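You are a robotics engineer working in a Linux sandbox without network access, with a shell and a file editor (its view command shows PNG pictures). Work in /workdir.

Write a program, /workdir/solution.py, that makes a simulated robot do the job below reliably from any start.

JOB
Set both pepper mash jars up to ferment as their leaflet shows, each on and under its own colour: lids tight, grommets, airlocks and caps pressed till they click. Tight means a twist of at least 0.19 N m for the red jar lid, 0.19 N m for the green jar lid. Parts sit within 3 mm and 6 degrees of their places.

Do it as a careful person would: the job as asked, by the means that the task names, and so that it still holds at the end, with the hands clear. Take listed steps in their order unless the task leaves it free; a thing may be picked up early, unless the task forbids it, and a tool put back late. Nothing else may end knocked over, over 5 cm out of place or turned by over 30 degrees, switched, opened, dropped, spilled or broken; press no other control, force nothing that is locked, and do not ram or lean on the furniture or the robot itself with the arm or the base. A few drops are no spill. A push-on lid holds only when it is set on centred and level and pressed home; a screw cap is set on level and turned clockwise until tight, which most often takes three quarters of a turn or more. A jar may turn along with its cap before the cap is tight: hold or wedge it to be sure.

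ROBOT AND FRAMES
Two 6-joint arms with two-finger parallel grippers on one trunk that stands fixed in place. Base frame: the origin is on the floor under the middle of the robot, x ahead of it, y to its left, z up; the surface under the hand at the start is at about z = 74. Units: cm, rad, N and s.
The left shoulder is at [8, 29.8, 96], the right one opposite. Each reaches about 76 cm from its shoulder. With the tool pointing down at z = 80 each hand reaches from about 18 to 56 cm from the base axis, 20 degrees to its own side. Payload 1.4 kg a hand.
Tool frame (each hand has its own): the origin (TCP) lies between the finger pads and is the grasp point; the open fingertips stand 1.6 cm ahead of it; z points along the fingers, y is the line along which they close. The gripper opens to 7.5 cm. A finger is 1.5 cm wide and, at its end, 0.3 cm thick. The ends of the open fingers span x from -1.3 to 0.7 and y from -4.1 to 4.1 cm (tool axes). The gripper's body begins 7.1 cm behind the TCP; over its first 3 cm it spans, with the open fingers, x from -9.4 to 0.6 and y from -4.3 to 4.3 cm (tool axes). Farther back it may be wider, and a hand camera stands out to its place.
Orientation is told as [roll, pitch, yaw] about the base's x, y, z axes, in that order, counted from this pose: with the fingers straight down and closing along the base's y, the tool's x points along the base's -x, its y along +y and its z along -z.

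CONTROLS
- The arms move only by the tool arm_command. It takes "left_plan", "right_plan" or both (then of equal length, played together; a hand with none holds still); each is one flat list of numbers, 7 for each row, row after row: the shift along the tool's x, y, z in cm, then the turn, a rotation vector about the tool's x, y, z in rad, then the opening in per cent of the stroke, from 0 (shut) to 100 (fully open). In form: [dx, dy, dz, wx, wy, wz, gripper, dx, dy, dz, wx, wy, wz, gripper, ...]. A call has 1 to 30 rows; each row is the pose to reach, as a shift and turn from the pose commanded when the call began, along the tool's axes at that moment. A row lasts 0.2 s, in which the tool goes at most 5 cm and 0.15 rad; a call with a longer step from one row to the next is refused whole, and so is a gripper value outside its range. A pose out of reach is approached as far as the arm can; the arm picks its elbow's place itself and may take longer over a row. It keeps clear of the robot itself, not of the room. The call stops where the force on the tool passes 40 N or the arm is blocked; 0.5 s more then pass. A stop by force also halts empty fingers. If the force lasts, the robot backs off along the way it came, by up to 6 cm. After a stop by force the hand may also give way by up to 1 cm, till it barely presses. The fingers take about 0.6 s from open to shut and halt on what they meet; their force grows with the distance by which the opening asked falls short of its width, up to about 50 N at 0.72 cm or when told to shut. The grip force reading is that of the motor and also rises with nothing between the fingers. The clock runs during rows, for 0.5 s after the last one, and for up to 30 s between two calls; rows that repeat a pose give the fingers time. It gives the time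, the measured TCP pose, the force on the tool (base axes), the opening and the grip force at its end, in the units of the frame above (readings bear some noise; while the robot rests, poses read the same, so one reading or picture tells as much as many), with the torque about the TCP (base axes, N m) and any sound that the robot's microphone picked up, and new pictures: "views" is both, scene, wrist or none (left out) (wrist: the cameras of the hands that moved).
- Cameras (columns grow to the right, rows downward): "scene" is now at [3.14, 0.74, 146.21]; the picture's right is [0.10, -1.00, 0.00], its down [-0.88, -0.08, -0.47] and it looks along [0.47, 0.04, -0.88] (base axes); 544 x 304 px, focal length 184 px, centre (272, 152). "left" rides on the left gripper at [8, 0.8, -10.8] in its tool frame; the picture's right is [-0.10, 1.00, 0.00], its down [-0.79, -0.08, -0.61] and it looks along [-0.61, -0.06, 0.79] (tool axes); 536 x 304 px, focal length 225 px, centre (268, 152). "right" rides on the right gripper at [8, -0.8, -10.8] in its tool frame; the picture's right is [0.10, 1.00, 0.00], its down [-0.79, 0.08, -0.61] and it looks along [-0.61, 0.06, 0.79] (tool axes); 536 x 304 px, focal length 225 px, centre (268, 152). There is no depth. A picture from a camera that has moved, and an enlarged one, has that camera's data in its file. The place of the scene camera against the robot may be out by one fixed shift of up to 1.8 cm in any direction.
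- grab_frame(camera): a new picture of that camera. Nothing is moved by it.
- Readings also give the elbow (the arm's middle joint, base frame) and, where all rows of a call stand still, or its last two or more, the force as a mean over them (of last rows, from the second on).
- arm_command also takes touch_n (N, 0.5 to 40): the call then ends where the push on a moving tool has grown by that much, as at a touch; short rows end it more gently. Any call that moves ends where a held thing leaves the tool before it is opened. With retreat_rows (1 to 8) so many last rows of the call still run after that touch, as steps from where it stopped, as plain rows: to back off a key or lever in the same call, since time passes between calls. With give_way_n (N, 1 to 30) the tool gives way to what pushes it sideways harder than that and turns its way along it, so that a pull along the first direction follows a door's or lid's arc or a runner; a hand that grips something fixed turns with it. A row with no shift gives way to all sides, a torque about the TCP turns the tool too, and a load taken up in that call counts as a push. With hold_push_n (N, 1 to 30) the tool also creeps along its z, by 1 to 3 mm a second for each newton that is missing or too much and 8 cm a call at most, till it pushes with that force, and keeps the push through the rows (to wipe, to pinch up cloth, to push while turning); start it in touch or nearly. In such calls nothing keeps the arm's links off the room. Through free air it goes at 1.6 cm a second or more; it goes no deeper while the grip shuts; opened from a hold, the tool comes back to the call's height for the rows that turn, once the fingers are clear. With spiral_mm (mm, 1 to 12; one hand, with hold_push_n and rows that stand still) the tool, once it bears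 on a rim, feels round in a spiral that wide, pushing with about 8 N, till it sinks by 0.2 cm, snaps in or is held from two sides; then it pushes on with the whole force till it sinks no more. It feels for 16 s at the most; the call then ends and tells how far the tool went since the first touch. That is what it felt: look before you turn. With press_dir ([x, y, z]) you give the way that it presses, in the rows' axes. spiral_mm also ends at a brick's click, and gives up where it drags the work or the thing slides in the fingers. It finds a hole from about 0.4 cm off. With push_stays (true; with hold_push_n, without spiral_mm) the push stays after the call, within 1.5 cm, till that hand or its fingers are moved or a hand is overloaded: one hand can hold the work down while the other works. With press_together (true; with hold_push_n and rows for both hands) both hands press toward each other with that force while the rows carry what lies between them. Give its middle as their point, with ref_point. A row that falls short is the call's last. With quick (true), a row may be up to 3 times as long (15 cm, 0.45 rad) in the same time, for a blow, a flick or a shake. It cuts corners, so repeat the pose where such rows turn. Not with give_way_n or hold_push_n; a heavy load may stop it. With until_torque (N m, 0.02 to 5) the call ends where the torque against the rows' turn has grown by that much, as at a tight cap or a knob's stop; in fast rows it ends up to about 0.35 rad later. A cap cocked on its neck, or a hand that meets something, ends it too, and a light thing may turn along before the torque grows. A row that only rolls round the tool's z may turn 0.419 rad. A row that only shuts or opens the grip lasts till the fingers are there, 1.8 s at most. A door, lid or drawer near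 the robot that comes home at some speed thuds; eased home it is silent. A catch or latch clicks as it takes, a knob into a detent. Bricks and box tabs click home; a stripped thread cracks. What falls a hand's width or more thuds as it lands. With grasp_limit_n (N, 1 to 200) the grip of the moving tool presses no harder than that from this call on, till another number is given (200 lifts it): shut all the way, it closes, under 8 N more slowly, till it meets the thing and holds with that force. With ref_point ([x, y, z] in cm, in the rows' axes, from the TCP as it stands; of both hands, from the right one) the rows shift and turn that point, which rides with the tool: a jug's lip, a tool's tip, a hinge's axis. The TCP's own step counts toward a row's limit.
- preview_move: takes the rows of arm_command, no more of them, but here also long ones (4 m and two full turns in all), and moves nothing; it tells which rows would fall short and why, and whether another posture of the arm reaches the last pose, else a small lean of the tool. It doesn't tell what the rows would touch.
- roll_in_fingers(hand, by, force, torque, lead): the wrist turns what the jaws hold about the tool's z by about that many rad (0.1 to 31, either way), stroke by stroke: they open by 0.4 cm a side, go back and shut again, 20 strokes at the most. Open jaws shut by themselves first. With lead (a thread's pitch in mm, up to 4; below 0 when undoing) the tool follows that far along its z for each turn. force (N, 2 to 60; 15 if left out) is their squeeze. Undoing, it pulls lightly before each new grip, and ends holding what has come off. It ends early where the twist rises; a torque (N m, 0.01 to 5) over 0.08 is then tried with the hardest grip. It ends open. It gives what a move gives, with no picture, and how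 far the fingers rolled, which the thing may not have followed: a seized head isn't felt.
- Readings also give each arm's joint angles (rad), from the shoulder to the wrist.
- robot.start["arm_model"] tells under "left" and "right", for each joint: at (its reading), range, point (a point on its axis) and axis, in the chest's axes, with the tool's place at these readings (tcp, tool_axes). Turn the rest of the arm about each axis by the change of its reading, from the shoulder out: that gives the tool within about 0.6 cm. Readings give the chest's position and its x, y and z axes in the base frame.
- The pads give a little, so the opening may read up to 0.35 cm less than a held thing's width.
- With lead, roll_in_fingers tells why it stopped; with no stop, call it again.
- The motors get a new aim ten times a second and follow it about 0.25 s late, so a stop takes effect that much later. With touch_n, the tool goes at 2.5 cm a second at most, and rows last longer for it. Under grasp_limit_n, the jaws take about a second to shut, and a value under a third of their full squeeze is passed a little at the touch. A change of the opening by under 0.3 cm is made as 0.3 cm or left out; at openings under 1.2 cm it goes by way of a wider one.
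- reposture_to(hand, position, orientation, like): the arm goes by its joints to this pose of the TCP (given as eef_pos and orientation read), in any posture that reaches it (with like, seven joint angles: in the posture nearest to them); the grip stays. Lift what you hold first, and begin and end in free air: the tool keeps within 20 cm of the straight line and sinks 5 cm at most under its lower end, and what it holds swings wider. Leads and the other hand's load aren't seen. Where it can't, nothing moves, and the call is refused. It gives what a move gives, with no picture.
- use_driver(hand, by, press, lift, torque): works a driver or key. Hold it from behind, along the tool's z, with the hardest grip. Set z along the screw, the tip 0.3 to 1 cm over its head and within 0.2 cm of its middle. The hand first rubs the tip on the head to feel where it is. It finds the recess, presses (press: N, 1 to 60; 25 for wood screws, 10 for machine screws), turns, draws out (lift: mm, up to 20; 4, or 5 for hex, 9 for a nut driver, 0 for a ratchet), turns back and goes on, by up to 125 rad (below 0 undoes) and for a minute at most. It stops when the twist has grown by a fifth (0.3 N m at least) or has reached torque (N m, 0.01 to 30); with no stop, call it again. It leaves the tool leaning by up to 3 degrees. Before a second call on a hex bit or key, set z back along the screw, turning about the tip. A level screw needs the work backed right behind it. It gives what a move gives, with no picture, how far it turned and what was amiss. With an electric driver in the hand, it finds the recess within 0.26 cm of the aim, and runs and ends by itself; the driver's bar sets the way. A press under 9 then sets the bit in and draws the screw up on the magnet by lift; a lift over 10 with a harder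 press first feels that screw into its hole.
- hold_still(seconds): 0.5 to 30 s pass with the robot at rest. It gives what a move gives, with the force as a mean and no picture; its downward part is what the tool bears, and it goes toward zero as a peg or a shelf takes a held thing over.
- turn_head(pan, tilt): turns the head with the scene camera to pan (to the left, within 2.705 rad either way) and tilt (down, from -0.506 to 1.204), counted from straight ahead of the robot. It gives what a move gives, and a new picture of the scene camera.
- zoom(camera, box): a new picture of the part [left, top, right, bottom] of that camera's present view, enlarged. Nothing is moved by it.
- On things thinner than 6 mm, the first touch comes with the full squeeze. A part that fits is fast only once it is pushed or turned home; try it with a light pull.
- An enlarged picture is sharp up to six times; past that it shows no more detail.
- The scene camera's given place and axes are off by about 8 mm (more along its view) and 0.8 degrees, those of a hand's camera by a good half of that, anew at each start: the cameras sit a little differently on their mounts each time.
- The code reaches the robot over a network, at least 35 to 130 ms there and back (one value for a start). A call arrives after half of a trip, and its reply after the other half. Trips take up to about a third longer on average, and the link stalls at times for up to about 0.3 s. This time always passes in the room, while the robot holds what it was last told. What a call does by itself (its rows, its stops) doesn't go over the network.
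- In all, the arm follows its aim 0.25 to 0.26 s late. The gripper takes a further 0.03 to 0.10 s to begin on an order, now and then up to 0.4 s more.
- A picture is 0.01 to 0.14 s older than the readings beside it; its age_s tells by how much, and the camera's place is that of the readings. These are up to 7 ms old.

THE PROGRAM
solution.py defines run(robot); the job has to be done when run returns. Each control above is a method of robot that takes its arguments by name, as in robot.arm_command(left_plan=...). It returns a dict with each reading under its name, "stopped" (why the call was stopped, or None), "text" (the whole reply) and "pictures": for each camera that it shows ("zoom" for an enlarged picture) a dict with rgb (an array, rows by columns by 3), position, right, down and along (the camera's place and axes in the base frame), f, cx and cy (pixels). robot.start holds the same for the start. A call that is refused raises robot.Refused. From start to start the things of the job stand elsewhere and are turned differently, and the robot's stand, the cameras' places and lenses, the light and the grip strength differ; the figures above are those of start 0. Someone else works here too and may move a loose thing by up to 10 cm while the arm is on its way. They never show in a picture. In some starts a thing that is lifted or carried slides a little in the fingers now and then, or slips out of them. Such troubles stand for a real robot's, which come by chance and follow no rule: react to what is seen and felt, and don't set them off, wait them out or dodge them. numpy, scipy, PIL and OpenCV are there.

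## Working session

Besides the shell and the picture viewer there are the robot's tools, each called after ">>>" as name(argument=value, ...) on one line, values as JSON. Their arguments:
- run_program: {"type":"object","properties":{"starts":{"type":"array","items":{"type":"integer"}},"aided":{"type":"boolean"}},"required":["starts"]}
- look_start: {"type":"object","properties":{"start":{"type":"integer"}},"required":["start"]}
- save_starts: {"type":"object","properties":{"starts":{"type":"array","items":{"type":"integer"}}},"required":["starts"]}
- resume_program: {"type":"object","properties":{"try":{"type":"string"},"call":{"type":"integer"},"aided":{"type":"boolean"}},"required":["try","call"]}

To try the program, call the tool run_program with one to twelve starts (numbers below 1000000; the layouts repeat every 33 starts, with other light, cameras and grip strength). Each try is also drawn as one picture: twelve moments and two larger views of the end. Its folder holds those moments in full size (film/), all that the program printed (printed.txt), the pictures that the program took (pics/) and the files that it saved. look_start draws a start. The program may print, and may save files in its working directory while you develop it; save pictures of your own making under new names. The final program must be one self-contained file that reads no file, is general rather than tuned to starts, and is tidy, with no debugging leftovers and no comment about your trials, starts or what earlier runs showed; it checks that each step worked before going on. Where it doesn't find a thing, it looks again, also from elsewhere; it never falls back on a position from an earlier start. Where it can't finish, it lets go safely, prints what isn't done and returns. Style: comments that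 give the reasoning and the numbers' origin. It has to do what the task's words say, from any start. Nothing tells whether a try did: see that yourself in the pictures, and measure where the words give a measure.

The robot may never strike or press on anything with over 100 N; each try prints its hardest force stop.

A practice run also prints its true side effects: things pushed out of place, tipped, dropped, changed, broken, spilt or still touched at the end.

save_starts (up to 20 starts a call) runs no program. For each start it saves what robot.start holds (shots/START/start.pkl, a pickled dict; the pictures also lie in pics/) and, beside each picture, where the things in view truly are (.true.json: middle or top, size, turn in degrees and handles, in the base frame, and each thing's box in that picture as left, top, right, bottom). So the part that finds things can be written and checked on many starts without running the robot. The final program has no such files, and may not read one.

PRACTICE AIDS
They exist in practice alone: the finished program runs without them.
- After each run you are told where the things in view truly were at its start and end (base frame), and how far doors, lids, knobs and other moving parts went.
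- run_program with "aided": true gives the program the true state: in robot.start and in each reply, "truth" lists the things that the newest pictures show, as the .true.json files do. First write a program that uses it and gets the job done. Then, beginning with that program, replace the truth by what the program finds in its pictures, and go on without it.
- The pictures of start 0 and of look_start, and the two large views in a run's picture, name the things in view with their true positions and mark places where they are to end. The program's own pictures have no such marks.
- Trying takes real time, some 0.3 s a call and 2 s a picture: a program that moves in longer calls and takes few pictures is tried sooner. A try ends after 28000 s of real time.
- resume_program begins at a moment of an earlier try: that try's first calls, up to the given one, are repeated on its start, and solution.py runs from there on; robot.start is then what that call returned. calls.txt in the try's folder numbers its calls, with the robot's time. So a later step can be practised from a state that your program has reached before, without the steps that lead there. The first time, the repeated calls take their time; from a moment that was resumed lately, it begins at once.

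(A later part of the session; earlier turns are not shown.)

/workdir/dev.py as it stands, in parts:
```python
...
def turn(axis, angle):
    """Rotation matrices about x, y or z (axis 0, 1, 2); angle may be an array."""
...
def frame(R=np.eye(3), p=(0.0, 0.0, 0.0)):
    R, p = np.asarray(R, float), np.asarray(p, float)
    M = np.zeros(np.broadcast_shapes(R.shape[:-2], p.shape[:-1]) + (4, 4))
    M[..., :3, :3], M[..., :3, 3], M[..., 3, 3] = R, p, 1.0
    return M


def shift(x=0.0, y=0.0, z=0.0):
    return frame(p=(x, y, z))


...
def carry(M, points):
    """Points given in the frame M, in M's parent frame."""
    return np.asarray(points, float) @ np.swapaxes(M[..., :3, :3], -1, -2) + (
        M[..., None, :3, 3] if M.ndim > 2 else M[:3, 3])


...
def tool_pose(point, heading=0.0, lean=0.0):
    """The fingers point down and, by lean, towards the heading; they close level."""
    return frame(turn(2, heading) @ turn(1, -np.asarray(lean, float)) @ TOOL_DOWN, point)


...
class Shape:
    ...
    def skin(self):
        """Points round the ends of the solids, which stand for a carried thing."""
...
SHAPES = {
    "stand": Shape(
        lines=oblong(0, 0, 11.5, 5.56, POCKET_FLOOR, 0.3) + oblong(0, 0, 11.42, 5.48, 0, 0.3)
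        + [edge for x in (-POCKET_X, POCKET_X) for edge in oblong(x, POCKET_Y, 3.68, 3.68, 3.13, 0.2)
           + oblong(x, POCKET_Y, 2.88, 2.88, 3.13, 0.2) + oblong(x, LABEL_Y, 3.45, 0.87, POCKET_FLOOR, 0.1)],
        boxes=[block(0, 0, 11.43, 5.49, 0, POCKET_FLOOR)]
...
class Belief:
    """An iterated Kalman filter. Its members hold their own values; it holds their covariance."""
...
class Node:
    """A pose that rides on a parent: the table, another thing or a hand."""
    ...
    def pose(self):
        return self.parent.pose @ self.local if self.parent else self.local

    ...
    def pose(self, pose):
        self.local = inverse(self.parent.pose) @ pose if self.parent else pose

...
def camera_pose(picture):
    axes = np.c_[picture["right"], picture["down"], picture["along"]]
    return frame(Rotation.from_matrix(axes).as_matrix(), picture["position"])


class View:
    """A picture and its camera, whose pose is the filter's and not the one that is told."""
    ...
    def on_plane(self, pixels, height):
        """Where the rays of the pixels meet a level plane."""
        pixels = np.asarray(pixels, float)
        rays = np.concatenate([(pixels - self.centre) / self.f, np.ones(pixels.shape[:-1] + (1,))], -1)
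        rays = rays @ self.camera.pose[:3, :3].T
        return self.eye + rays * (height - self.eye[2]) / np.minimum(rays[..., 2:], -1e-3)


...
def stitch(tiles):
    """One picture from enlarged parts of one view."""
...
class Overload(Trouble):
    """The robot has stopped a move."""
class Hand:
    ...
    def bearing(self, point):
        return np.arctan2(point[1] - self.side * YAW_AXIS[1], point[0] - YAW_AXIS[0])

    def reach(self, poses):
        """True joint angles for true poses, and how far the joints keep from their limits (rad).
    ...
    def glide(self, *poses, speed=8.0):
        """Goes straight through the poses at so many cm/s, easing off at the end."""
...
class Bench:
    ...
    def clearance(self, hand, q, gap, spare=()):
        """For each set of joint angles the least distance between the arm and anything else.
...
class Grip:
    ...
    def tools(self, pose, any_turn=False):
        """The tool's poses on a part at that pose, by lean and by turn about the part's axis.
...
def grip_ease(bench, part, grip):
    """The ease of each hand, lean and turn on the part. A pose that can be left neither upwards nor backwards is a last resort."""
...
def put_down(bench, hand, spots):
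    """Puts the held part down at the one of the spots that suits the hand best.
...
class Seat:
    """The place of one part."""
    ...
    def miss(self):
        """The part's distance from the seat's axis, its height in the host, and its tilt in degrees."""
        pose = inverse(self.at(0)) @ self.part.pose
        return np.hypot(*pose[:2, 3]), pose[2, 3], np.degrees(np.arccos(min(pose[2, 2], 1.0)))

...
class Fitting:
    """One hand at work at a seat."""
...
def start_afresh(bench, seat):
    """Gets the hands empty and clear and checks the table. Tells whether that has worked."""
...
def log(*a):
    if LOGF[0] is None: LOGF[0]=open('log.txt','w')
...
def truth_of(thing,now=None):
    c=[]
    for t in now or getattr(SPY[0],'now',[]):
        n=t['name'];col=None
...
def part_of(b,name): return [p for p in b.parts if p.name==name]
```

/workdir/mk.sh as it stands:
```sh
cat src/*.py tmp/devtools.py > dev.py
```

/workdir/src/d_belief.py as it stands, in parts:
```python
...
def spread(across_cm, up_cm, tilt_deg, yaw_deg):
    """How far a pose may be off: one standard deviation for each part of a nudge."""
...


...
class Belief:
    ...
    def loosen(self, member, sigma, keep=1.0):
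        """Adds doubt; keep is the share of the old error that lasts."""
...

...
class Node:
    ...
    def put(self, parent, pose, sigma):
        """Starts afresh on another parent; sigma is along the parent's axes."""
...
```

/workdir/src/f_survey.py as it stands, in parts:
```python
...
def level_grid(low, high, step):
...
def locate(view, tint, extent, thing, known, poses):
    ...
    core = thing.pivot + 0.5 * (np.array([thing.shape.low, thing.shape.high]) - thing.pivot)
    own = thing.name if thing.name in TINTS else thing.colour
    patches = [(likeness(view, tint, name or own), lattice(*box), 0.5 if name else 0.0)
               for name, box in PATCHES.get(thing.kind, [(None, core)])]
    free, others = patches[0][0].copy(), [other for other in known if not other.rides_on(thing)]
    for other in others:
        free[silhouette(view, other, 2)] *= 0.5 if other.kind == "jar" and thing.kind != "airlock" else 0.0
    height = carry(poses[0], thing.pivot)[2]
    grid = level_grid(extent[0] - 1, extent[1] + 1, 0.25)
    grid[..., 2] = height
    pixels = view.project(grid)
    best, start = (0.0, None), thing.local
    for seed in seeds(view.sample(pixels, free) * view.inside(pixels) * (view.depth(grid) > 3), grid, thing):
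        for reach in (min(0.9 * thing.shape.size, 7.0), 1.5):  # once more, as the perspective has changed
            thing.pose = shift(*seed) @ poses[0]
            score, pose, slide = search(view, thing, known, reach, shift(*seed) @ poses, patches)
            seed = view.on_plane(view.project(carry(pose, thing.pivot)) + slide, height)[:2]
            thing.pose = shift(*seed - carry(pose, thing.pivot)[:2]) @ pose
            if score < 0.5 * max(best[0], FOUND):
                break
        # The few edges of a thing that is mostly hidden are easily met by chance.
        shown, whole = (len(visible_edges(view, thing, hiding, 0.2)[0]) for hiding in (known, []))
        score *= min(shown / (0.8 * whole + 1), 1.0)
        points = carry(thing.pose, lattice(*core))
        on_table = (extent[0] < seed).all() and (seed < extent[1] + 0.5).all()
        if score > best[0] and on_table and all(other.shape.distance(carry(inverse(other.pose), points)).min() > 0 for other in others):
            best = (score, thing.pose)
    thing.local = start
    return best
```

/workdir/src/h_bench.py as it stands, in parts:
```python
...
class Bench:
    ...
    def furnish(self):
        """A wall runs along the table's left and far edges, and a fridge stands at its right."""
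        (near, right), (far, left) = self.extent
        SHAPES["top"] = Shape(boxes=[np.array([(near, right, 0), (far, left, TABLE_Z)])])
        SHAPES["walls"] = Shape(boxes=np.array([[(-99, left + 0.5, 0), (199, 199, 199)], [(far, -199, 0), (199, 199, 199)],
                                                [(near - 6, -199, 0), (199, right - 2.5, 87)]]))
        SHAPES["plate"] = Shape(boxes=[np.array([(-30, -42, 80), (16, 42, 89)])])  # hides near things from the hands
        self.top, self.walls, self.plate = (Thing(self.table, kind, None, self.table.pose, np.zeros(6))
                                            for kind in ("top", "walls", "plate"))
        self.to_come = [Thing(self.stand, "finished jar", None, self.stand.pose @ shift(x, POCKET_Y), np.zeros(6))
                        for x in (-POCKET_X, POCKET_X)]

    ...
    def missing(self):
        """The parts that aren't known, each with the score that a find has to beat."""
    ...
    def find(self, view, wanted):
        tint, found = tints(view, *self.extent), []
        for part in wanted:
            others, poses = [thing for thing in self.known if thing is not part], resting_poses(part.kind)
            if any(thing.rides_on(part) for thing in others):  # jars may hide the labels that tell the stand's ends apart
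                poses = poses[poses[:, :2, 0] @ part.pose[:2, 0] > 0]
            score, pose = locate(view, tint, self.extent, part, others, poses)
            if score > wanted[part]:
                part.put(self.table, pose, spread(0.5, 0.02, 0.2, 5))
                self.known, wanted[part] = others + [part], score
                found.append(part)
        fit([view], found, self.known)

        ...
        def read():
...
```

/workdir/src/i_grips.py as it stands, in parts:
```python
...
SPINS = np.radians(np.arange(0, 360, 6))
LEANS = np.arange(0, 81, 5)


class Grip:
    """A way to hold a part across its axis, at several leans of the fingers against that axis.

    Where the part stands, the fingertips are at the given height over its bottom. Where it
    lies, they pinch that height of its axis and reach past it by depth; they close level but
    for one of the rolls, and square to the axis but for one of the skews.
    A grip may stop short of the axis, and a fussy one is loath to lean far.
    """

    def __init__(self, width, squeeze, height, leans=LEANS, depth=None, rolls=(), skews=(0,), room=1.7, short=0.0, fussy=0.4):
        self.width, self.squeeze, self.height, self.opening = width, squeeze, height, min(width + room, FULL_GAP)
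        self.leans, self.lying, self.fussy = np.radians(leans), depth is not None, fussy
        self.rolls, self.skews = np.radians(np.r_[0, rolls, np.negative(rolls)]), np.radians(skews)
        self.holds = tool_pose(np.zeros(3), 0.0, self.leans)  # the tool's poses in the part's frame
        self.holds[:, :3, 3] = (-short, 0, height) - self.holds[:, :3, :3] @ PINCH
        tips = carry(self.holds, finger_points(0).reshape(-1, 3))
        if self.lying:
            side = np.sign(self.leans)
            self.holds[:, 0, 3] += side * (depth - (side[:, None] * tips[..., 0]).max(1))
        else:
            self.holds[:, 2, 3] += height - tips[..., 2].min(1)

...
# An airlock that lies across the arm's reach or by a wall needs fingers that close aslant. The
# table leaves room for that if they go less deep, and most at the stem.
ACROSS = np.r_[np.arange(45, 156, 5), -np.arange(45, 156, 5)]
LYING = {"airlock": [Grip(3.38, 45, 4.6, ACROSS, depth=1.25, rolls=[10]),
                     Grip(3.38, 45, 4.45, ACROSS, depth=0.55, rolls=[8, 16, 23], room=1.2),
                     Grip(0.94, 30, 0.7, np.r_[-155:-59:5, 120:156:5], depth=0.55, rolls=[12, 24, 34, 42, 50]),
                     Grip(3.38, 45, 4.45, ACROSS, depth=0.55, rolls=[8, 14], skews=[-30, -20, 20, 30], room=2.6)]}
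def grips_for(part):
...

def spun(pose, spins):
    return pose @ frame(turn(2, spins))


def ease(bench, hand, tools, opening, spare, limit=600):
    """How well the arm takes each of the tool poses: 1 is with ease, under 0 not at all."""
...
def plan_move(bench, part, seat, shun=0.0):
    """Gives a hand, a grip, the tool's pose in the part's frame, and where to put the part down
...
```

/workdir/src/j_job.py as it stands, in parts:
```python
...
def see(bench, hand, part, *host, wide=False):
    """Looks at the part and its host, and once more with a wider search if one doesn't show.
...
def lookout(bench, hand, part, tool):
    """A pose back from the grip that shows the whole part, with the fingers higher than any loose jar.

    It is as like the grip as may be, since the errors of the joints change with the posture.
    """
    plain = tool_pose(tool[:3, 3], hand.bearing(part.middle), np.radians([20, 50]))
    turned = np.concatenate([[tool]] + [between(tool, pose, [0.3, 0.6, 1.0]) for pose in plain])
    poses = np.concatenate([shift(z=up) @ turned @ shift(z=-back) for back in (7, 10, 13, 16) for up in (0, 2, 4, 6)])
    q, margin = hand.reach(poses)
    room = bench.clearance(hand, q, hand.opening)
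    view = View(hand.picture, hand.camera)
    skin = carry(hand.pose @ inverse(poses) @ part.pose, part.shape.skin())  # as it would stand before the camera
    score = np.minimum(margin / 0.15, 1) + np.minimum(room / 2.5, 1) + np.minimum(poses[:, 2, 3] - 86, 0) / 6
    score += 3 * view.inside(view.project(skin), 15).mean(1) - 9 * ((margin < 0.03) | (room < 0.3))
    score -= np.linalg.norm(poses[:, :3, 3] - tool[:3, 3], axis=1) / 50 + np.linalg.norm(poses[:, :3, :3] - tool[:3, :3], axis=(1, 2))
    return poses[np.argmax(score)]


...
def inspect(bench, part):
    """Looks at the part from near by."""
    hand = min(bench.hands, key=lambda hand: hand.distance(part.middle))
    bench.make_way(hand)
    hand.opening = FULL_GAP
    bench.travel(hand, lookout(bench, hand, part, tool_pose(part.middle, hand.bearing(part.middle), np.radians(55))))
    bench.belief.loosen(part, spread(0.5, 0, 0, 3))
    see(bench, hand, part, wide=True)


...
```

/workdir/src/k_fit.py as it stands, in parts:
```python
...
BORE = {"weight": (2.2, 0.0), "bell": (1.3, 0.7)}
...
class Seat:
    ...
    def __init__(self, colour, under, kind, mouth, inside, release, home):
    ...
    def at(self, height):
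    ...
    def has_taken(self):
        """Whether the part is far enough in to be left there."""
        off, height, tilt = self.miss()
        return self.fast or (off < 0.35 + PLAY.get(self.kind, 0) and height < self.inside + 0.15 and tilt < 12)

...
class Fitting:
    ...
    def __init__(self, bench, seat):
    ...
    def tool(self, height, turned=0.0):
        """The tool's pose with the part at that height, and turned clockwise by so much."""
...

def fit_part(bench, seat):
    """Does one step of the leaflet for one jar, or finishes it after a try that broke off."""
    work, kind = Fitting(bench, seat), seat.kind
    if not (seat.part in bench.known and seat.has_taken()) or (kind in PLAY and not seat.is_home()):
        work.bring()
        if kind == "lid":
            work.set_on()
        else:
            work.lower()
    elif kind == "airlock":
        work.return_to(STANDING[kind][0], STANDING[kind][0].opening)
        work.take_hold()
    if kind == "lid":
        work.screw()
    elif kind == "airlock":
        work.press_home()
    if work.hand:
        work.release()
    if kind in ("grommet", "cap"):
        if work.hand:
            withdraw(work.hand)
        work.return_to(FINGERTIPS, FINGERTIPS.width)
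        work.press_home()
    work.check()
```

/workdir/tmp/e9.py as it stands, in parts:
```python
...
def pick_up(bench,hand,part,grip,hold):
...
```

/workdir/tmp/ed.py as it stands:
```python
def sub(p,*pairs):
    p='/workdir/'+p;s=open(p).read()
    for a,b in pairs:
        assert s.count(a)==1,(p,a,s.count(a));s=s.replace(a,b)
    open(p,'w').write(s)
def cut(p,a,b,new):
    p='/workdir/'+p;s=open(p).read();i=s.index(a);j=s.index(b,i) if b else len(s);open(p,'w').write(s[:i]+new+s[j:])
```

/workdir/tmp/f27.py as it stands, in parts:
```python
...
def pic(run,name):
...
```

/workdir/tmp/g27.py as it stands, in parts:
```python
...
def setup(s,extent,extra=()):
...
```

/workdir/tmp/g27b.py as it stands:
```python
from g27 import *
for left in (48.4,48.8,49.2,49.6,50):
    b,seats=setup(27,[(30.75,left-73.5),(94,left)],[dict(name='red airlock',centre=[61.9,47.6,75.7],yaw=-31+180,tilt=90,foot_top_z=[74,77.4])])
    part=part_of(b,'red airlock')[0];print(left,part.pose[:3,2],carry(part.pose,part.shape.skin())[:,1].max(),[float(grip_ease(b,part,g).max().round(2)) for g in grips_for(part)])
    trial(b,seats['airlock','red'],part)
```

View /workdir/tmp/a.png

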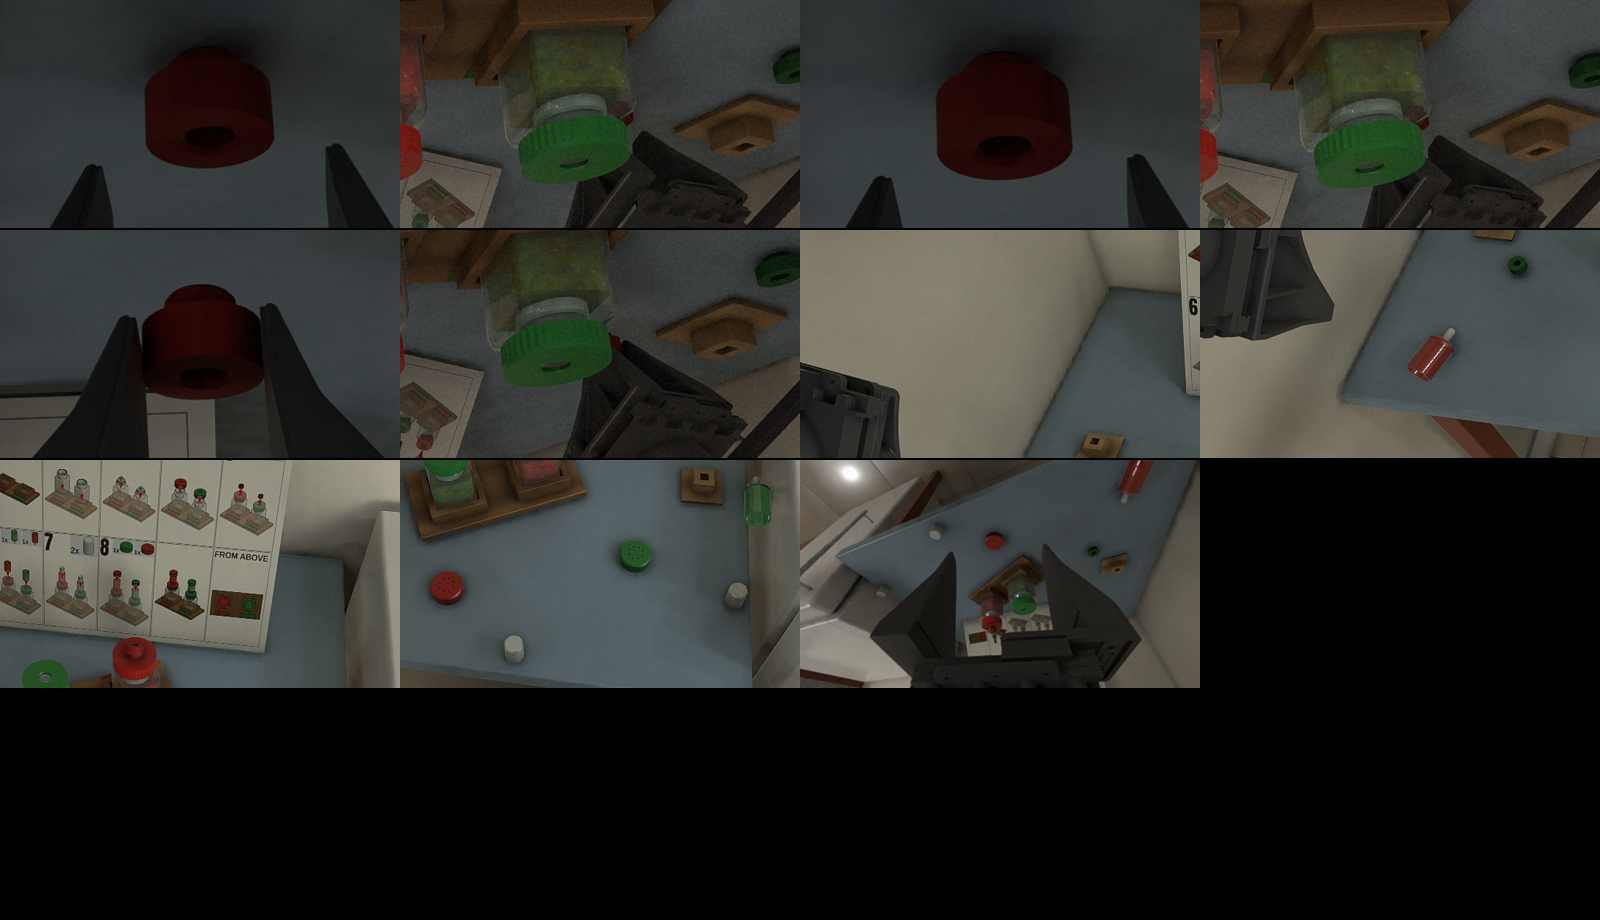

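```bash
cd /workdir; cp -r src old/src_ctx13a; cat > tmp/x.py <<'E'
from ed import *
sub('src/i_grips.py',
('''    for one of the rolls, and square to the axis but for one of the skews.
''','''    for one of the rolls, and square to the axis but for one of the skews. Endwise, they close along it.
'''),
('''    def __init__(self, width, squeeze, height, leans=LEANS, depth=None, rolls=(), skews=(0,), room=1.7, short=0.0, fussy=0.4):''',
'''    def __init__(self, width, squeeze, height, leans=LEANS, depth=None, rolls=(), skews=(0,), endwise=False,
                 room=1.7, short=0.0, fussy=0.4):'''),
('''        self.holds = tool_pose(np.zeros(3), 0.0, self.leans)  # the tool's poses in the part's frame
''','''        self.holds = spun(tool_pose(np.zeros(3), 0.0, self.leans), np.pi / 2 * endwise)  # the tool's poses in the part's frame
'''),
('''

def spun(pose, spins):
    return pose @ frame(turn(2, spins))
''',''),
('''LEANS = np.arange(0, 81, 5)

''','''LEANS = np.arange(0, 81, 5)


def spun(pose, spins):
    return pose @ frame(turn(2, spins))

'''),
('''# table leaves room for that if they go less deep, and most at the stem.
''','''# table leaves room for that if they go less deep, and most at the stem. One that touches a wall
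# is taken by the two ends of its barrel, with a fingertip just over the stem.
'''),
('''                     Grip(0.94, 30, 0.7,''','''                     Grip(5.0, 15, 4.2, [90, -90], depth=-0.65, rolls=[10, 20, 30, 40, 50, 60], endwise=True, room=1.4),
                     Grip(0.94, 30, 0.7,'''))
sub('src/f_survey.py',
('''    grid = level_grid(extent[0] - 1, extent[1] + 1, 0.25)
''','''    low = extent[0] - (0, 2 * (thing.kind == "airlock"))  # it may have rolled over the edge and lean on the fridge
    grid = level_grid(low - 1, extent[1] + 1, 0.25)
'''),
('(extent[0] < seed).all()','(low < seed).all()'))
sub('src/h_bench.py',
('''                part.put(self.table, pose, spread(0.5, 0.02, 0.2, 5))
''','''                overhangs = carry(pose, part.pivot)[1] < self.extent[0, 1] + 0.3
                part.put(self.table, pose, spread(0.5, 0.3 if overhangs else 0.02, 0.2, 5))
'''))
sub('src/j_job.py',
('''    plain = tool_pose(tool[:3, 3], hand.bearing(part.middle), np.radians([20, 50]))
''','''    plain = tool_pose(tool[:3, 3], hand.bearing(part.middle) + np.radians([0, 0, -40, 40]), np.radians([20, 50, 50, 50]))
'''),
('''    bench.belief.loosen(part, spread(0.5, 0, 0, 3))
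    see(bench, hand, part, wide=True)
''','''    bench.belief.loosen(part, spread(0.5, 0, 0, 3))
    return see(bench, hand, part, wide=True)
'''))
sub('src/k_fit.py',
('''        """Whether the part is far enough in to be left there."""
''','''        """Whether the part is far enough in to be left there. After each failure less is taken on trust."""
'''),
('height < self.inside + 0.15 and tilt < 12)','height < self.inside + 0.15 - 0.05 * self.failures and tilt < 12)'),
('''def fit_part(bench, seat):
''','''def look_on_seat(bench, seat):
    """A part that has slipped and isn't on the table may have fallen into its seat or onto the rim."""
    part = seat.part
    part.put(seat.host, seat.at(seat.home if seat.kind in BORE else seat.mouth), spread(0.6, 0.3, 3, 0))
    bench.known.append(part)
    with suppress(Trouble):
        if inspect(bench, part).get(part, 0) > 0.45:
            return
    bench.known.remove(part)
    part.put(bench.table, part.pose, np.zeros(6))


def fit_part(bench, seat):
'''),
('''    if not (seat.part in bench.known and seat.has_taken())''','''    if seat.part and seat.part not in bench.known:
        look_on_seat(bench, seat)
    if not (seat.part in bench.known and seat.has_taken())'''))
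E
PYTHONPATH=tmp python3 tmp/x.py; sh mk.sh; sed -i 's/^from g27 import/import sys;sys.path.insert(0,"tmp")\nfrom g27 import/' tmp/g27b.py; ./py tmp/g27b.py; ./py tmp/g27.py | tail -22; cat src/d_belief.py | sed -n 60,134p
```

```text
48.4 [ 0.86 -0.52  0.  ] 49.71110283626464 [-0.61, -0.07, -0.73, -0.0, -0.0]
the red airlock is out of reach
48.8 [ 0.86 -0.52  0.  ] 49.71110283626464 [-0.61, -0.07, -0.33, -0.0, -0.0]
the red airlock is out of reach
49.2 [ 0.86 -0.52  0.  ] 49.71110283626464 [-0.61, -0.07, 0.13, -0.0, -0.0]
plan left [  0.3 -90.    2.    1. ] spot [36.75 41.05 75.69] tool z [ 0.39  0.66 -0.64] y [-0.86  0.52 -0.  ]
    lookout [59.05 41.2  85.73] margin [0.84] room [4.] room(gap 7.5) [4.]
    0.7 [61.81 45.8  77.93] margin [0.76] room [0.22] room(gap 7.5) [-0.06]
    tool [61.81 45.8  77.23] margin [0.76] room [0.22] room(gap 7.5) [-0.06]
49.6 [ 0.86 -0.52  0.  ] 49.71110283626464 [-0.61, -0.07, 0.36, -0.0, -0.0]
plan left [  0.49 -90.     2.     1.  ] spot [36.75 41.45 75.69] tool z [ 0.39  0.66 -0.64] y [-0.86  0.52 -0.  ]
    lookout [59.05 41.2  85.73] margin [0.84] room [4.] room(gap 7.5) [4.]
    0.7 [61.81 45.8  77.93] margin [0.76] room [0.62] room(gap 7.5) [0.34]
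    tool [61.81 45.8  77.23] margin [0.76] room [0.62] room(gap 7.5) [0.34]
50 [ 0.86 -0.52  0.  ] 49.71110283626464 [-0.61, -0.07, 0.59, -0.0, -0.0]
plan left [  0.67 -90.     2.     1.  ] spot [36.75 41.85 75.69] tool z [ 0.39  0.66 -0.64] y [-0.86  0.52 -0.  ]
    lookout [59.05 41.2  85.73] margin [0.84] room [4.] room(gap 7.5) [4.]
    0.7 [61.81 45.8  77.93] margin [0.76] room [1.02] room(gap 7.5) [0.74]
    tool [61.81 45.8  77.23] margin [0.76] room [1.02] room(gap 7.5) [0.74]
plan left [  0.89 130.     3.     1.  ] spot [35.08  9.4  75.69] tool z [ 0.33  0.55 -0.77] y [-0.86  0.52  0.  ]
    lookout [57.9  40.94 86.12] margin [0.76] room [4.] room(gap 7.5) [4.]
    0.7 [60.21 44.79 77.46] margin [0.65] room [1.46] room(gap 7.5) [0.21]
    tool [60.21 44.79 76.76] margin [0.66] room [1.46] room(gap 7.5) [0.21]
-19.4 [1. 0. 0.] [np.float64(-1.0), np.float64(-0.73), np.float64(-0.96), np.float64(-0.05), np.float64(-0.01)]
the green airlock is out of reach
-19.4 [-1.  0.  0.] [np.float64(-1.0), np.float64(-0.72), np.float64(-0.06), np.float64(-0.03), np.float64(-0.05)]
the green airlock is out of reach
-19.9 [1. 0. 0.] [np.float64(-1.0), np.float64(-0.73), np.float64(-0.96), np.float64(-0.05), np.float64(-0.01)]
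the green airlock is out of reach
-19.9 [-1.  0.  0.] [np.float64(-1.0), np.float64(-0.72), np.float64(-0.06), np.float64(-0.03), np.float64(-0.05)]
the green airlock is out of reach
-20.4 [1. 0. 0.] [np.float64(-1.0), np.float64(-0.73), np.float64(-0.96), np.float64(0.16), np.float64(-0.01)]
plan right [  0.32 125.     3.     1.  ] spot [36.33 22.7  75.69] tool z [ 0.57 -0.33 -0.75] y [ 0.    0.91 -0.41]
    lookout [ 50.18 -17.02  85.98] margin [0.94] room [3.73] room(gap 7.5) [1.51]
    0.7 [ 55.91 -20.36  77.2 ] margin [0.99] room [0.4] room(gap 7.5) [-1.82]
    tool [ 55.91 -20.36  76.5 ] margin [0.99] room [0.4] room(gap 7.5) [-1.82]
-20.4 [-1.  0.  0.] [np.float64(-1.0), np.float64(-0.72), np.float64(-0.06), np.float64(0.16), np.float64(-0.05)]
plan right [  0.33 -60.     3.     1.  ] spot [39.68  4.5  75.69] tool z [ 0.5  -0.35 -0.79] y [-0.    0.91 -0.41]
    lookout [ 54.8  -15.77  86.81] margin [0.6] room [4.] room(gap 7.5) [2.76]
    0.7 [ 61.3  -20.35  77.22] margin [0.36] room [0.4] room(gap 7.5) [-1.82]
    tool [ 61.3  -20.35  76.52] margin [0.37] room [0.4] room(gap 7.5) [-1.82]
        """Takes in one measurement, which a generator makes anew after each step.

        A round gives the slopes of its residuals by the state, the residuals, their weights,
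        and the size from which a residual is taken for a mistake.
        """
        size = len(self.covariance)
        moved, gain = np.zeros(size), np.eye(size)
        for slopes, found, weight, tolerance in rounds:
            step = np.zeros(size)
            for ease in (3.0, 1.5, 1.0, 1.0):
                miss = (found - slopes @ step) / (ease * tolerance)
                weighted = slopes * (weight / (1 + miss ** 2) ** 2)[:, None]
                gain = np.eye(size) + self.covariance @ (weighted.T @ slopes)
                step = np.linalg.solve(gain, self.covariance @ (weighted.T @ found) - moved)
            moved += step
            for member in self.members:
                member.nudge(step[member.block])
        narrowed = np.linalg.solve(gain, self.covariance)
        self.covariance = (narrowed + narrowed.T) / 2


class Node:
    """A pose that rides on a parent: the table, another thing or a hand."""

    def __init__(self, belief, parent, pose, sigma, pivot=(0.0, 0.0, 0.0)):
        self.belief, self.parent, self.pivot = belief, parent, np.asarray(pivot, float)
        self.pose = pose
        belief.enrol(self, sigma)

    @property
    def pose(self):
        return self.parent.pose @ self.local if self.parent else self.local

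    @pose.setter
    def pose(self, pose):
        self.local = inverse(self.parent.pose) @ pose if self.parent else pose

    def put(self, parent, pose, sigma):
        """Starts afresh on another parent; sigma is along the parent's axes."""
        self.parent = parent
        self.pose = pose
        self.belief.loosen(self, sigma, keep=0.0)

    def rides_on(self, other):
        return self.parent is other or (isinstance(self.parent, Node) and self.parent.rides_on(other))

    def nudge(self, step):
        if step.any():
            self.local = nudged(self.local, step, carry(self.local, self.pivot))

    def slopes(self):
        """The nudge about the base's origin that a step of the filter's state gives it."""
        slopes = self.parent.slopes() if self.parent else np.zeros((6, len(self.belief.covariance)))
        axes = self.parent.pose[:3, :3] if self.parent else np.eye(3)
        slopes[:, self.block] = about(-carry(self.pose, self.pivot)) @ np.kron(np.eye(2), axes)
        return slopes

    def doubt(self, other):
        """The standard deviation of its place against the other's, at its worst, in cm."""
        slopes = (about(carry(self.pose, self.pivot)) @ (self.slopes() - other.slopes()))[:3]
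        return np.sqrt(max(np.linalg.eigvalsh(slopes @ self.belief.covariance @ slopes.T)[-1], 0.0))


class Thing(Node):
    def __init__(self, parent, kind, colour, pose, sigma):
        self.kind, self.colour, self.shape = kind, colour, SHAPES[kind]
        super().__init__(parent.belief, parent, pose, sigma, self.shape.middle)

    @property
    def name(self):
        return f"{self.colour} {self.kind}" if self.colour else self.kind

    @property
    def middle(self):
        return carry(self.pose, self.pivot)
```

```bash
cd /workdir; cat > tmp/g27c.py <<'E'
import sys;sys.path.insert(0,"tmp")
from g27 import *
G={'end90':Grip(5.0,15,4.2,[90,-90],depth=-.65,rolls=[10,20,30,40,46,52],endwise=True,room=1.4),
 'end80':Grip(5.0,15,4.2,[80,-80],depth=-.25,rolls=[10,20,30,40,46,52],endwise=True,room=1.4),
 'end100':Grip(5.0,15,4.2,[100,-100],depth=-.95,rolls=[10,20,30,40,46,52],endwise=True,room=1.4),
 'end90sk':Grip(5.0,15,4.2,[90,-90],depth=-.65,rolls=[10,20,30,40,46,52],skews=[-10,0,10],endwise=True,room=1.4),
 'end90sk15':Grip(5.0,15,4.2,[90,-90],depth=-.65,rolls=[10,20,30,40,46,52],skews=[-15,0,15],endwise=True,room=1.4),
 'stem1.7':Grip(0.94,30,0.7,np.r_[-155:-59:5,120:156:5],depth=.55,rolls=[12,24,34,42,50]),
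 'stem1.2':Grip(0.94,30,0.7,np.r_[-155:-59:5,120:156:5],depth=.55,rolls=[12,24,34,42,50],room=1.2),
 'stem1.0':Grip(0.94,30,0.7,np.r_[-155:-59:5,120:156:5],depth=.45,rolls=[12,24,34,42,50],room=1.0)}
def show(b,part):
    for n,g in G.items():
        e=grip_ease(b,part,g);h,l,s=np.unravel_index(e.argmax(),e.shape);T=g.tools(part.pose)[l,s];q,m=b.hands[h].reach(T[None])
        print('  %-10s %.2f hand %d lean %4.0f roll %3.0f skew %3.0f margin %.2f room %.2f'%(n,e.max(),h,np.degrees(g.leans[l]),np.degrees(g.rolls[s%len(g.rolls)]),np.degrees(g.skews[s//len(g.rolls)]),m[0],b.clearance(b.hands[h],q,g.opening,[b.top,part])[0]),T[:3,2],q[0])
b,seats=setup(27,[(30.75,49.2-73.5),(94,49.2)],[dict(name='red airlock',centre=[61.9,47.6,75.7],yaw=-31+180,tilt=90,foot_top_z=[74,77.4])])
show(b,part_of(b,'red airlock')[0])
b,seats=setup(29,[(32,-20),(95.3,53.7)]);part=part_of(b,'green airlock')[0]
for d in (-1,1):
    part.pose=frame(turn(1,d*np.pi/2),part.middle-turn(1,d*np.pi/2)@part.shape.middle);print(part.pose[:3,2]);show(b,part)
E
./py tmp/g27c.py
```

```text
  end90      0.33 hand 0 lean  -90 roll  52 skew   0 margin 0.82 room 0.58 [ 0.41  0.68 -0.62] [-0.13  1.03  1.32  0.12  2.23  0.65]
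  end80      0.40 hand 0 lean  -80 roll  52 skew   0 margin 0.39 room 0.78 [ 0.25  0.75 -0.61] [-0.11  1.19  0.98  0.47  2.38  0.79]
  end100     -0.68 hand 0 lean -100 roll  52 skew   0 margin 1.04 room -0.53 [ 0.55  0.58 -0.61] [-0.17  0.94  1.54 -0.15  2.06  0.56]
  end90sk    0.63 hand 0 lean  -90 roll  52 skew  10 margin 0.53 room 1.12 [ 0.28  0.74 -0.62] [-0.11  1.12  1.1   0.38  2.35  0.87]
  end90sk15  0.38 hand 0 lean  -90 roll  46 skew  15 margin 0.24 room 0.86 [ 0.2   0.69 -0.69] [-0.13  1.23  0.82  0.7   2.29  1.01]
  stem1.7    -0.00 hand 0 lean -105 roll  50 skew   0 margin 0.04 room -3.59 [ 0.6   0.5  -0.62] [-0.32  0.91  1.92 -0.55  1.86  2.02]
  stem1.2    -0.00 hand 0 lean -105 roll  50 skew   0 margin 0.04 room -3.54 [ 0.6   0.5  -0.62] [-0.32  0.91  1.92 -0.55  1.86  2.02]
  stem1.0    -0.01 hand 0 lean -105 roll  50 skew   0 margin 0.04 room -3.47 [ 0.6   0.5  -0.62] [-0.32  0.91  1.92 -0.55  1.86  2.02]
[-1.  0.  0.]
  end90      -0.06 hand 1 lean   90 roll -10 skew   0 margin 0.03 room -1.70 [ 0.    0.17 -0.98] [ 0.2   1.36  0.43  1.32  1.4  -1.37]
  end80      0.33 hand 1 lean   80 roll  10 skew   0 margin 0.26 room 0.73 [ 0.17 -0.17 -0.97] [ 0.33  1.2   0.84  0.99  1.79 -1.27]
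  end100     -1.00 hand 0 lean  100 roll  52 skew   0 margin -0.90 room -0.50 [-0.17 -0.78 -0.61] [0.54 1.66 0.24 0.85 0.71 2.2 ]
  end90sk    -0.05 hand 1 lean   90 roll -10 skew -10 margin 0.03 room -1.90 [ 0.03  0.17 -0.98] [ 0.2   1.35  0.43  1.29  1.41 -1.2 ]
  end90sk15  0.00 hand 1 lean   90 roll  10 skew  15 margin 0.04 room 0.39 [ 0.04 -0.17 -0.98] [ 0.32  1.36  0.49  1.3   1.75 -1.51]
  stem1.7    -0.03 hand 1 lean  -75 roll -34 skew   0 margin 0.03 room -7.39 [ 0.26  0.54 -0.8 ] [-0.02  1.44  0.43  0.96  0.99  0.15]
  stem1.2    0.09 hand 1 lean  -60 roll  24 skew   0 margin 0.37 room 0.22 [ 0.5  -0.35 -0.79] [0.31 1.17 0.96 0.58 2.08 0.08]
  stem1.0    0.14 hand 1 lean  -60 roll  24 skew   0 margin 0.37 room 0.36 [ 0.5  -0.35 -0.79] [0.31 1.17 0.96 0.58 2.08 0.08]
[1. 0. 0.]
  end90      -0.96 hand 1 lean  -90 roll  40 skew   0 margin -0.23 room -8.78 [-0.    0.64 -0.77] [ 0.01  1.49  0.24  1.4   0.87 -1.56]
  end80      -1.00 hand 0 lean   80 roll  46 skew   0 margin -4.46 room 1.94 [-0.17  0.71 -0.68] [ 0.87  1.63  0.24  2.03  1.9  -0.5 ]
  end100     0.08 hand 1 lean -100 roll -10 skew   0 margin 0.07 room 1.28 [ 0.17 -0.17 -0.97] [ 0.32  1.33  0.55  1.15  1.79 -1.28]
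  end90sk    -0.14 hand 1 lean  -90 roll  20 skew -10 margin 0.00 room -3.76 [ 0.06  0.34 -0.94] [ 0.13  1.42  0.31  1.3   1.24 -1.25]
  end90sk15  -0.02 hand 1 lean   90 roll   0 skew -15 margin 0.04 room -4.70 [ 0.  0. -1.] [0.09 1.35 0.46 1.33 1.57 1.92]
  stem1.7    -0.05 hand 0 lean  145 roll -24 skew   0 margin 0.02 room -0.51 [ 0.82 -0.23 -0.52] [0.86 1.55 0.41 0.25 2.06 0.83]
  stem1.2    0.09 hand 1 lean  120 roll -24 skew   0 margin 0.91 room 0.22 [ 0.5  -0.35 -0.79] [0.35 0.96 1.38 0.38 2.1  0.12]
  stem1.0    0.14 hand 1 lean  120 roll -24 skew   0 margin 0.91 room 0.36 [ 0.5  -0.35 -0.79] [0.35 0.96 1.38 0.39 2.1  0.12]
```

```bash
cd /workdir; cat > tmp/x.py <<'E'
from ed import *
sub('src/i_grips.py',
('''                     Grip(5.0, 15, 4.2, [90, -90], depth=-0.65, rolls=[10, 20, 30, 40, 50, 60], endwise=True, room=1.4),
''','''                     Grip(5.0, 15, 4.2, ENDWISE, depth=2.5 * np.cos(np.radians(ENDWISE)) - 0.65,
                          rolls=[10, 20, 30, 40, 46, 52], endwise=True, room=1.4),
'''),
('''ACROSS = np.r_[np.arange(45, 156, 5), -np.arange(45, 156, 5)]
''','''ACROSS, ENDWISE = np.r_[45:156:5, -45:-156:-5], np.r_[80:101:10, -80:-101:-10]
'''))
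sub('src/h_bench.py',
('''        """A wall runs along the table's left and far edges, and a fridge stands at its right."""
        (near, right), (far, left) = self.extent
''','''        """A wall runs along the table's left and far edges, and a fridge stands at its right.

        Both are at least as far out as an airlock that has rolled against them.
        """
        (near, right), (far, left) = self.extent
        spans = np.concatenate([carry(part.pose, part.shape.skin())[:, 1] for part in self.known if part.kind == "airlock"]
                               + [[right - 2.5, left + 0.5]])
'''),
('[[(-99, left + 0.5, 0), (199','[[(-99, spans.max(), 0), (199'),
('(199, right - 2.5, 87)','(199, spans.min(), 87)'))
E
PYTHONPATH=tmp python3 tmp/x.py; sh mk.sh; cat > tmp/fr.py <<'E'
import sys;sys.path.insert(0,"tmp")
from f27 import *
st=stitch([pic('045_start29','%03d_zoom'%i) for i in range(5,11)]);v=View(st,Node(Belief(),None,camera_pose(st),np.zeros(6)))
for px in ((1018,203),(1032,400),(1047,610)):
    for z in (84,85,86,87,88): print(px,z,v.on_plane(np.array(px),z))
print(v.on_plane(np.array([(968,300),(975,600),(978,760)]),74))
E
./py tmp/fr.py; cat ex.sh
cat > tmp/e10.py <<'E'
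exec(open('/workdir/tmp/e9.py').read()) if False else None
E
python3 - <<'E'
s=open('/workdir/tmp/e9.py').read()
s+='''
def _run(robot):
    b=Bench(robot);log('extent',b.extent,SHAPES['walls'].boxes[[0,2],[0,1],1],'missing',[p.name for p in b.missing()])
    for part in [p for p in b.known if p.kind=='airlock']:
        log(part.name,part.middle,part.pose[:3,2],truth_of(part),[float(grip_ease(b,part,g).max().round(2)) for g in grips_for(part)])
        full=LYING['airlock'];LYING['airlock']=[full[2]]
        try:
            hand,grip,hold,spot=plan_move(b,part,None);LYING['airlock']=full
            pick_up(b,hand,part,grip,hold);log('held',part.middle,part.pose[:3,2],truth_of(part));put_down(b,hand,spot[None])
            inspect(b,part);log('down',spot[:3,3],part.middle,part.pose[:3,2],truth_of(part))
        except Trouble as e:
            log('TROUBLE',e,traceback.format_exc());LYING['airlock']=full
            start_afresh(b,Seat('red',b.stand,'jar',1,1,1,1))
'''
open('/workdir/tmp/e10.py','w').write(s)
E
sh ex.sh tmp/e10.py
```

```text
(1018, 203) 84 [ 97.41 -22.09  84.  ]
(1018, 203) 85 [ 95.93 -21.72  85.  ]
(1018, 203) 86 [ 94.45 -21.36  86.  ]
(1018, 203) 87 [ 92.96 -20.99  87.  ]
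(1018, 203) 88 [ 91.48 -20.62  88.  ]
(1032, 400) 84 [ 66.61 -21.58  84.  ]
(1032, 400) 85 [ 65.62 -21.22  85.  ]
(1032, 400) 86 [ 64.63 -20.86  86.  ]
(1032, 400) 87 [ 63.63 -20.5   87.  ]
(1032, 400) 88 [ 62.64 -20.14  88.  ]
(1047, 610) 84 [ 43.34 -21.2   84.  ]
(1047, 610) 85 [ 42.72 -20.84  85.  ]
(1047, 610) 86 [ 42.09 -20.49  86.  ]
(1047, 610) 87 [ 41.47 -20.13  87.  ]
(1047, 610) 88 [ 40.85 -19.78  88.  ]
[[ 92.16 -18.65  74.  ]
 [ 49.81 -18.07  74.  ]
 [ 33.93 -17.79  74.  ]]
cat dev.py $1 | grep -v "^from mont" > solution.py
```

>>> run_program(starts=[27,29], aided=true)

```text
start 27: the program ran to its end; ended at 81 s after 68 calls; force stops 0; side effects: none; picture: runs/047_start27/film.png
truly, at the start (base frame, cm): jar stand middle [50.5, 12.8, 75.6], turned 91.0 degrees; red mash jar middle [61.6, 18.2, 78.6], turned -19.0 degrees; glass weight middle [40.2, 39.6, 75.1], turned 91.0 degrees; white airlock bell middle [47.5, 29.9, 75.5], turned -95.0 degrees; green mash jar middle [37.4, 3.5, 78.6], turned 104.0 degrees; glass weight middle [39.4, -15.1, 75.1], turned -168.0 degrees; white airlock bell middle [52.6, -12.2, 75.5], turned 45.0 degrees; red jar lid middle [35.8, 24.1, 74.9], turned -95.0 degrees; red grommet middle [38.7, 16.9, 74.8], turned 54.0 degrees; red airlock cap middle [61.4, 29.5, 74.8], turned 171.0 degrees; green jar lid middle [47.7, -20.0, 74.9], turned 112.0 degrees; green grommet middle [37.0, 30.4, 74.8], turned 91.0 degrees; green airlock middle [38.5, -6.8, 75.7], turned 61.0 degrees; green airlock cap middle [60.3, -3.0, 74.8], turned -1.0 degrees; airlock rack middle [59.0, -18.5, 75.2], turned -90.0 degrees; airlock rack middle [59.0, 38.5, 75.2], turned -91.0 degrees
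truly, at the end (base frame, cm): jar stand middle [50.5, 12.8, 75.6], turned 91.0 degrees; red mash jar middle [61.6, 18.2, 78.6], turned -19.0 degrees; glass weight middle [40.2, 39.6, 75.1], turned 91.0 degrees; white airlock bell middle [47.5, 29.9, 75.5], turned -95.0 degrees; green mash jar middle [37.4, 3.5, 78.6], turned 104.0 degrees; glass weight middle [39.4, -15.1, 75.1], turned -168.0 degrees; white airlock bell middle [52.6, -12.2, 75.5], turned 45.0 degrees; red jar lid middle [35.8, 24.1, 74.9], turned -95.0 degrees; red grommet middle [38.7, 16.9, 74.8], turned 54.0 degrees; red airlock middle [48.2, 36.1, 75.7], turned 120.0 degrees; red airlock cap middle [61.4, 29.5, 74.8], turned 171.0 degrees; green jar lid middle [47.7, -20.0, 74.9], turned 112.0 degrees; green grommet middle [37.0, 30.4, 74.8], turned 91.0 degrees; green airlock middle [38.5, -6.8, 75.7], turned 61.0 degrees; green airlock cap middle [60.3, -3.0, 74.8], turned -1.0 degrees

start 29: the program ran to its end; ended at 79 s after 57 calls; force stops 0; side effects: none; picture: runs/047_start29/film.png
truly, at the start (base frame, cm): jar stand middle [57.1, 14.8, 75.6], turned 117.0 degrees; red mash jar middle [76.5, 43.8, 78.6], turned 139.0 degrees; glass weight middle [45.3, 44.9, 75.1], turned 30.0 degrees; white airlock bell middle [33.5, 8.1, 75.5], turned -177.0 degrees; glass weight middle [59.3, -3.9, 75.1], turned 91.0 degrees; white airlock bell middle [44.0, -17.8, 75.5], turned -155.0 degrees; red jar lid middle [38.7, 26.9, 74.9], turned -15.0 degrees; red grommet middle [61.0, 33.4, 74.8], turned -43.0 degrees; red airlock middle [37.5, 43.6, 75.7], turned -17.0 degrees; red airlock cap middle [40.6, 17.7, 74.8], turned -145.0 degrees; green jar lid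 middle [38.2, -5.9, 74.9], turned 135.0 degrees; green grommet middle [51.8, 38.1, 74.8], turned 154.0 degrees; green airlock middle [59.1, -20.8, 75.5], turned -90.0 degrees; green airlock cap middle [48.4, -5.2, 74.8], turned 112.0 degrees; airlock rack middle [61.0, -13.5, 75.2], turned -88.0 degrees
truly, at the end (base frame, cm): jar stand middle [57.1, 14.8, 75.6], turned 117.0 degrees; red mash jar middle [76.5, 43.8, 78.6], turned 139.0 degrees; glass weight middle [45.3, 44.9, 75.1], turned 30.0 degrees; white airlock bell middle [33.5, 8.1, 75.5], turned -177.0 degrees; green mash jar middle [77.0, -12.8, 78.6], turned 95.0 degrees; glass weight middle [59.3, -3.9, 75.1], turned 91.0 degrees; white airlock bell middle [44.0, -17.8, 75.5], turned -155.0 degrees; red jar lid middle [38.7, 26.9, 74.9], turned -15.0 degrees; red grommet middle [61.0, 33.4, 74.8], turned -43.0 degrees; red airlock middle [41.5, 6.1, 75.7], turned -30.0 degrees; red airlock cap middle [40.6, 17.7, 74.8], turned -145.0 degrees; green jar lid middle [38.2, -5.9, 74.9], turned 135.0 degrees; green grommet middle [51.8, 38.1, 74.8], turned 154.0 degrees; green airlock middle [59.1, -20.8, 75.5], turned -90.0 degrees; green airlock cap middle [48.4, -5.2, 74.8], turned 112.0 degrees
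```

```bash
cd /workdir; cat runs/047_start27/log.txt runs/047_start29/log.txt | cut -c1-330
```

```text
bearings #16 table [-0.11  0.55] stand err [array([ 0.38, -0.51])] [array([-0.4,  0.6, -0.7,  0.4, -1. ,  3.6]), array([-1.2,  1.2, -1.3,  1.9,  0.3,  1.1])]
extent [[ 30.5 -25.5]
 [ 94.   48. ]] [ 48.97 -28.  ] missing []
red airlock [62.43 47.14 75.69] [ 0.85 -0.52  0.  ] {'name': 'red airlock', 'centre': [61.9, 47.6, 75.7], 'size': [3.4, 3.4, 6.7], 'yaw': -121.0, 'tilt': 90, 'foot_top_z': [74.0, 77.4]} [-0.39, -0.03, 0.38, -0.03, -0.01]
  pick red airlock [62.43 47.14 75.69] left [  0.47 -80.     0.    -1.  ] #16
    picked gap 4.71 hold err [ 0.35 -0.48 -0.    1.22  2.1   2.13] t48
held [61.88 47.97 78.59] [ 0.87 -0.49  0.03] {'name': 'red airlock', 'centre': [61.7, 47.7, 78.1], 'size': [3.4, 3.4, 6.7], 'yaw': -81.0, 'tilt': 88, 'foot_top_z': [76.2, 80.0]}
down [51.4  38.17 75.69] [48.34 35.64 75.69] [-0.87 -0.5   0.  ] {'name': 'red airlock', 'centre': [48.2, 36.1, 75.7], 'size': [3.4, 3.4, 6.7], 'yaw': 120.0, 'tilt': 90, 'foot_top_z': [73.9, 77.5]}
green airlock [38.6  -7.23 75.69] [ 0.47  0.88 -0.  ] {'name': 'green airlock', 'centre': [38.5, -6.8, 75.7], 'size': [3.4, 3.4, 6.7], 'yaw': 61.0, 'tilt': 90, 'foot_top_z': [74.0, 77.4]} [0.96, 0.97, 0.96, 0.96, 0.97]
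TROUBLE the green airlock is out of reach Traceback (most recent call last):
  File "solution.py", line 2556, in _run
    hand,grip,hold,spot=plan_move(b,part,None);LYING['airlock']=full
                        ~~~~~~~~~^^^^^^^^^^^^^
  File "solution.py", line 1645, in plan_move
    raise Trouble(f"the {part.name} is out of reach")
dev.Trouble: the green airlock is out of reach

survey #26 t81 missing []
END t81
bearings #16 table [-1.57 -2.21] stand err [array([ 2.26, -1.7 ])] [array([ 1.5,  0.5, -2.3, -1.7,  0.5,  1.8]), array([-2.3,  0.9, -1.3,  2.5,  1.4, -0.5])]
extent [[ 33.   -17.75]
 [ 98.75  56.75]] [ 57.25 -20.49] missing []
red airlock [40.17 42.67 75.69] [-0.97  0.23  0.  ] {'name': 'red airlock', 'centre': [37.5, 43.6, 75.7], 'size': [3.4, 3.4, 6.7], 'yaw': -17.0, 'tilt': 90, 'foot_top_z': [74.0, 77.4]} [0.99, 0.99, 0.97, 0.96, 1.0]
  pick red airlock [40.17 42.67 75.69] left [ 0.97 90.    0.   -1.  ] #16
    picked gap 4.75 hold err [-0.    0.12 -0.02 -2.    2.39 -0.66] t54
held [40.41 43.19 78.16] [-0.94  0.34  0.04] {'name': 'red airlock', 'centre': [37.7, 43.6, 78.2], 'size': [3.4, 3.4, 6.7], 'yaw': -24.0, 'tilt': 79, 'foot_top_z': [75.9, 80.6]}
down [41.33  1.35 75.69] [42.71  4.78 75.7 ] [ 0.51  0.86 -0.  ] {'name': 'red airlock', 'centre': [41.5, 6.1, 75.7], 'size': [3.4, 3.4, 6.7], 'yaw': -30.0, 'tilt': 90, 'foot_top_z': [73.7, 77.7]}
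green airlock [ 59.75 -22.79  75.69] [-1.    0.03 -0.  ] {'name': 'green airlock', 'centre': [59.1, -20.8, 75.5], 'size': [3.4, 3.4, 6.7], 'yaw': -90.0, 'tilt': 90, 'foot_top_z': [73.2, 77.8]} [-0.01, -0.1, 0.35, -0.23, -0.05]
TROUBLE the green airlock is out of reach Traceback (most recent call last):
  File "solution.py", line 2556, in _run
    hand,grip,hold,spot=plan_move(b,part,None);LYING['airlock']=full
                        ~~~~~~~~~^^^^^^^^^^^^^
  File "solution.py", line 1645, in plan_move
    raise Trouble(f"the {part.name} is out of reach")
dev.Trouble: the green airlock is out of reach

survey #26 t78 missing []
END t78
```

```bash
cd /workdir; python3 - <<'E'
s=open('/workdir/tmp/e9.py').read()
s+='''
DROP={('red','grommet'):(.7,.2),('green','grommet'):(.25,0),('red','bell'):(0,0),('green','cap'):(.4,0)}
_low=Fitting.lower
def low(s):
    k=(s.seat.colour,s.seat.kind)
    if k in DROP:
        a=DROP.pop(k);s.hand.glide(shift(*a)@s.tool(s.seat.mouth+1.0),speed=3);s.hand.grip(s.hand.grasp.width+.6);s.hand.dropped=True
        s.hand.glide(shift(z=3)@s.hand.pose,speed=4)
        raise Overload('forced drop')
    _low(s)
Fitting.lower=low
_los=look_on_seat
def look_on_seat(b,seat):
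    _los(b,seat);log('  on seat?',seat.part in b.known,np.array(seat.miss()),truth_of(seat.part),truth_of(seat.host),'#%d'%NV[0])
_ins=inspect
def inspect(b,p):
    m=_ins(b,p);log('  inspect',p.name,m.get(p));return m
'''
open('/workdir/tmp/e11.py','w').write(s)
E
sh ex.sh tmp/e11.py
```

```text
(no output)
```

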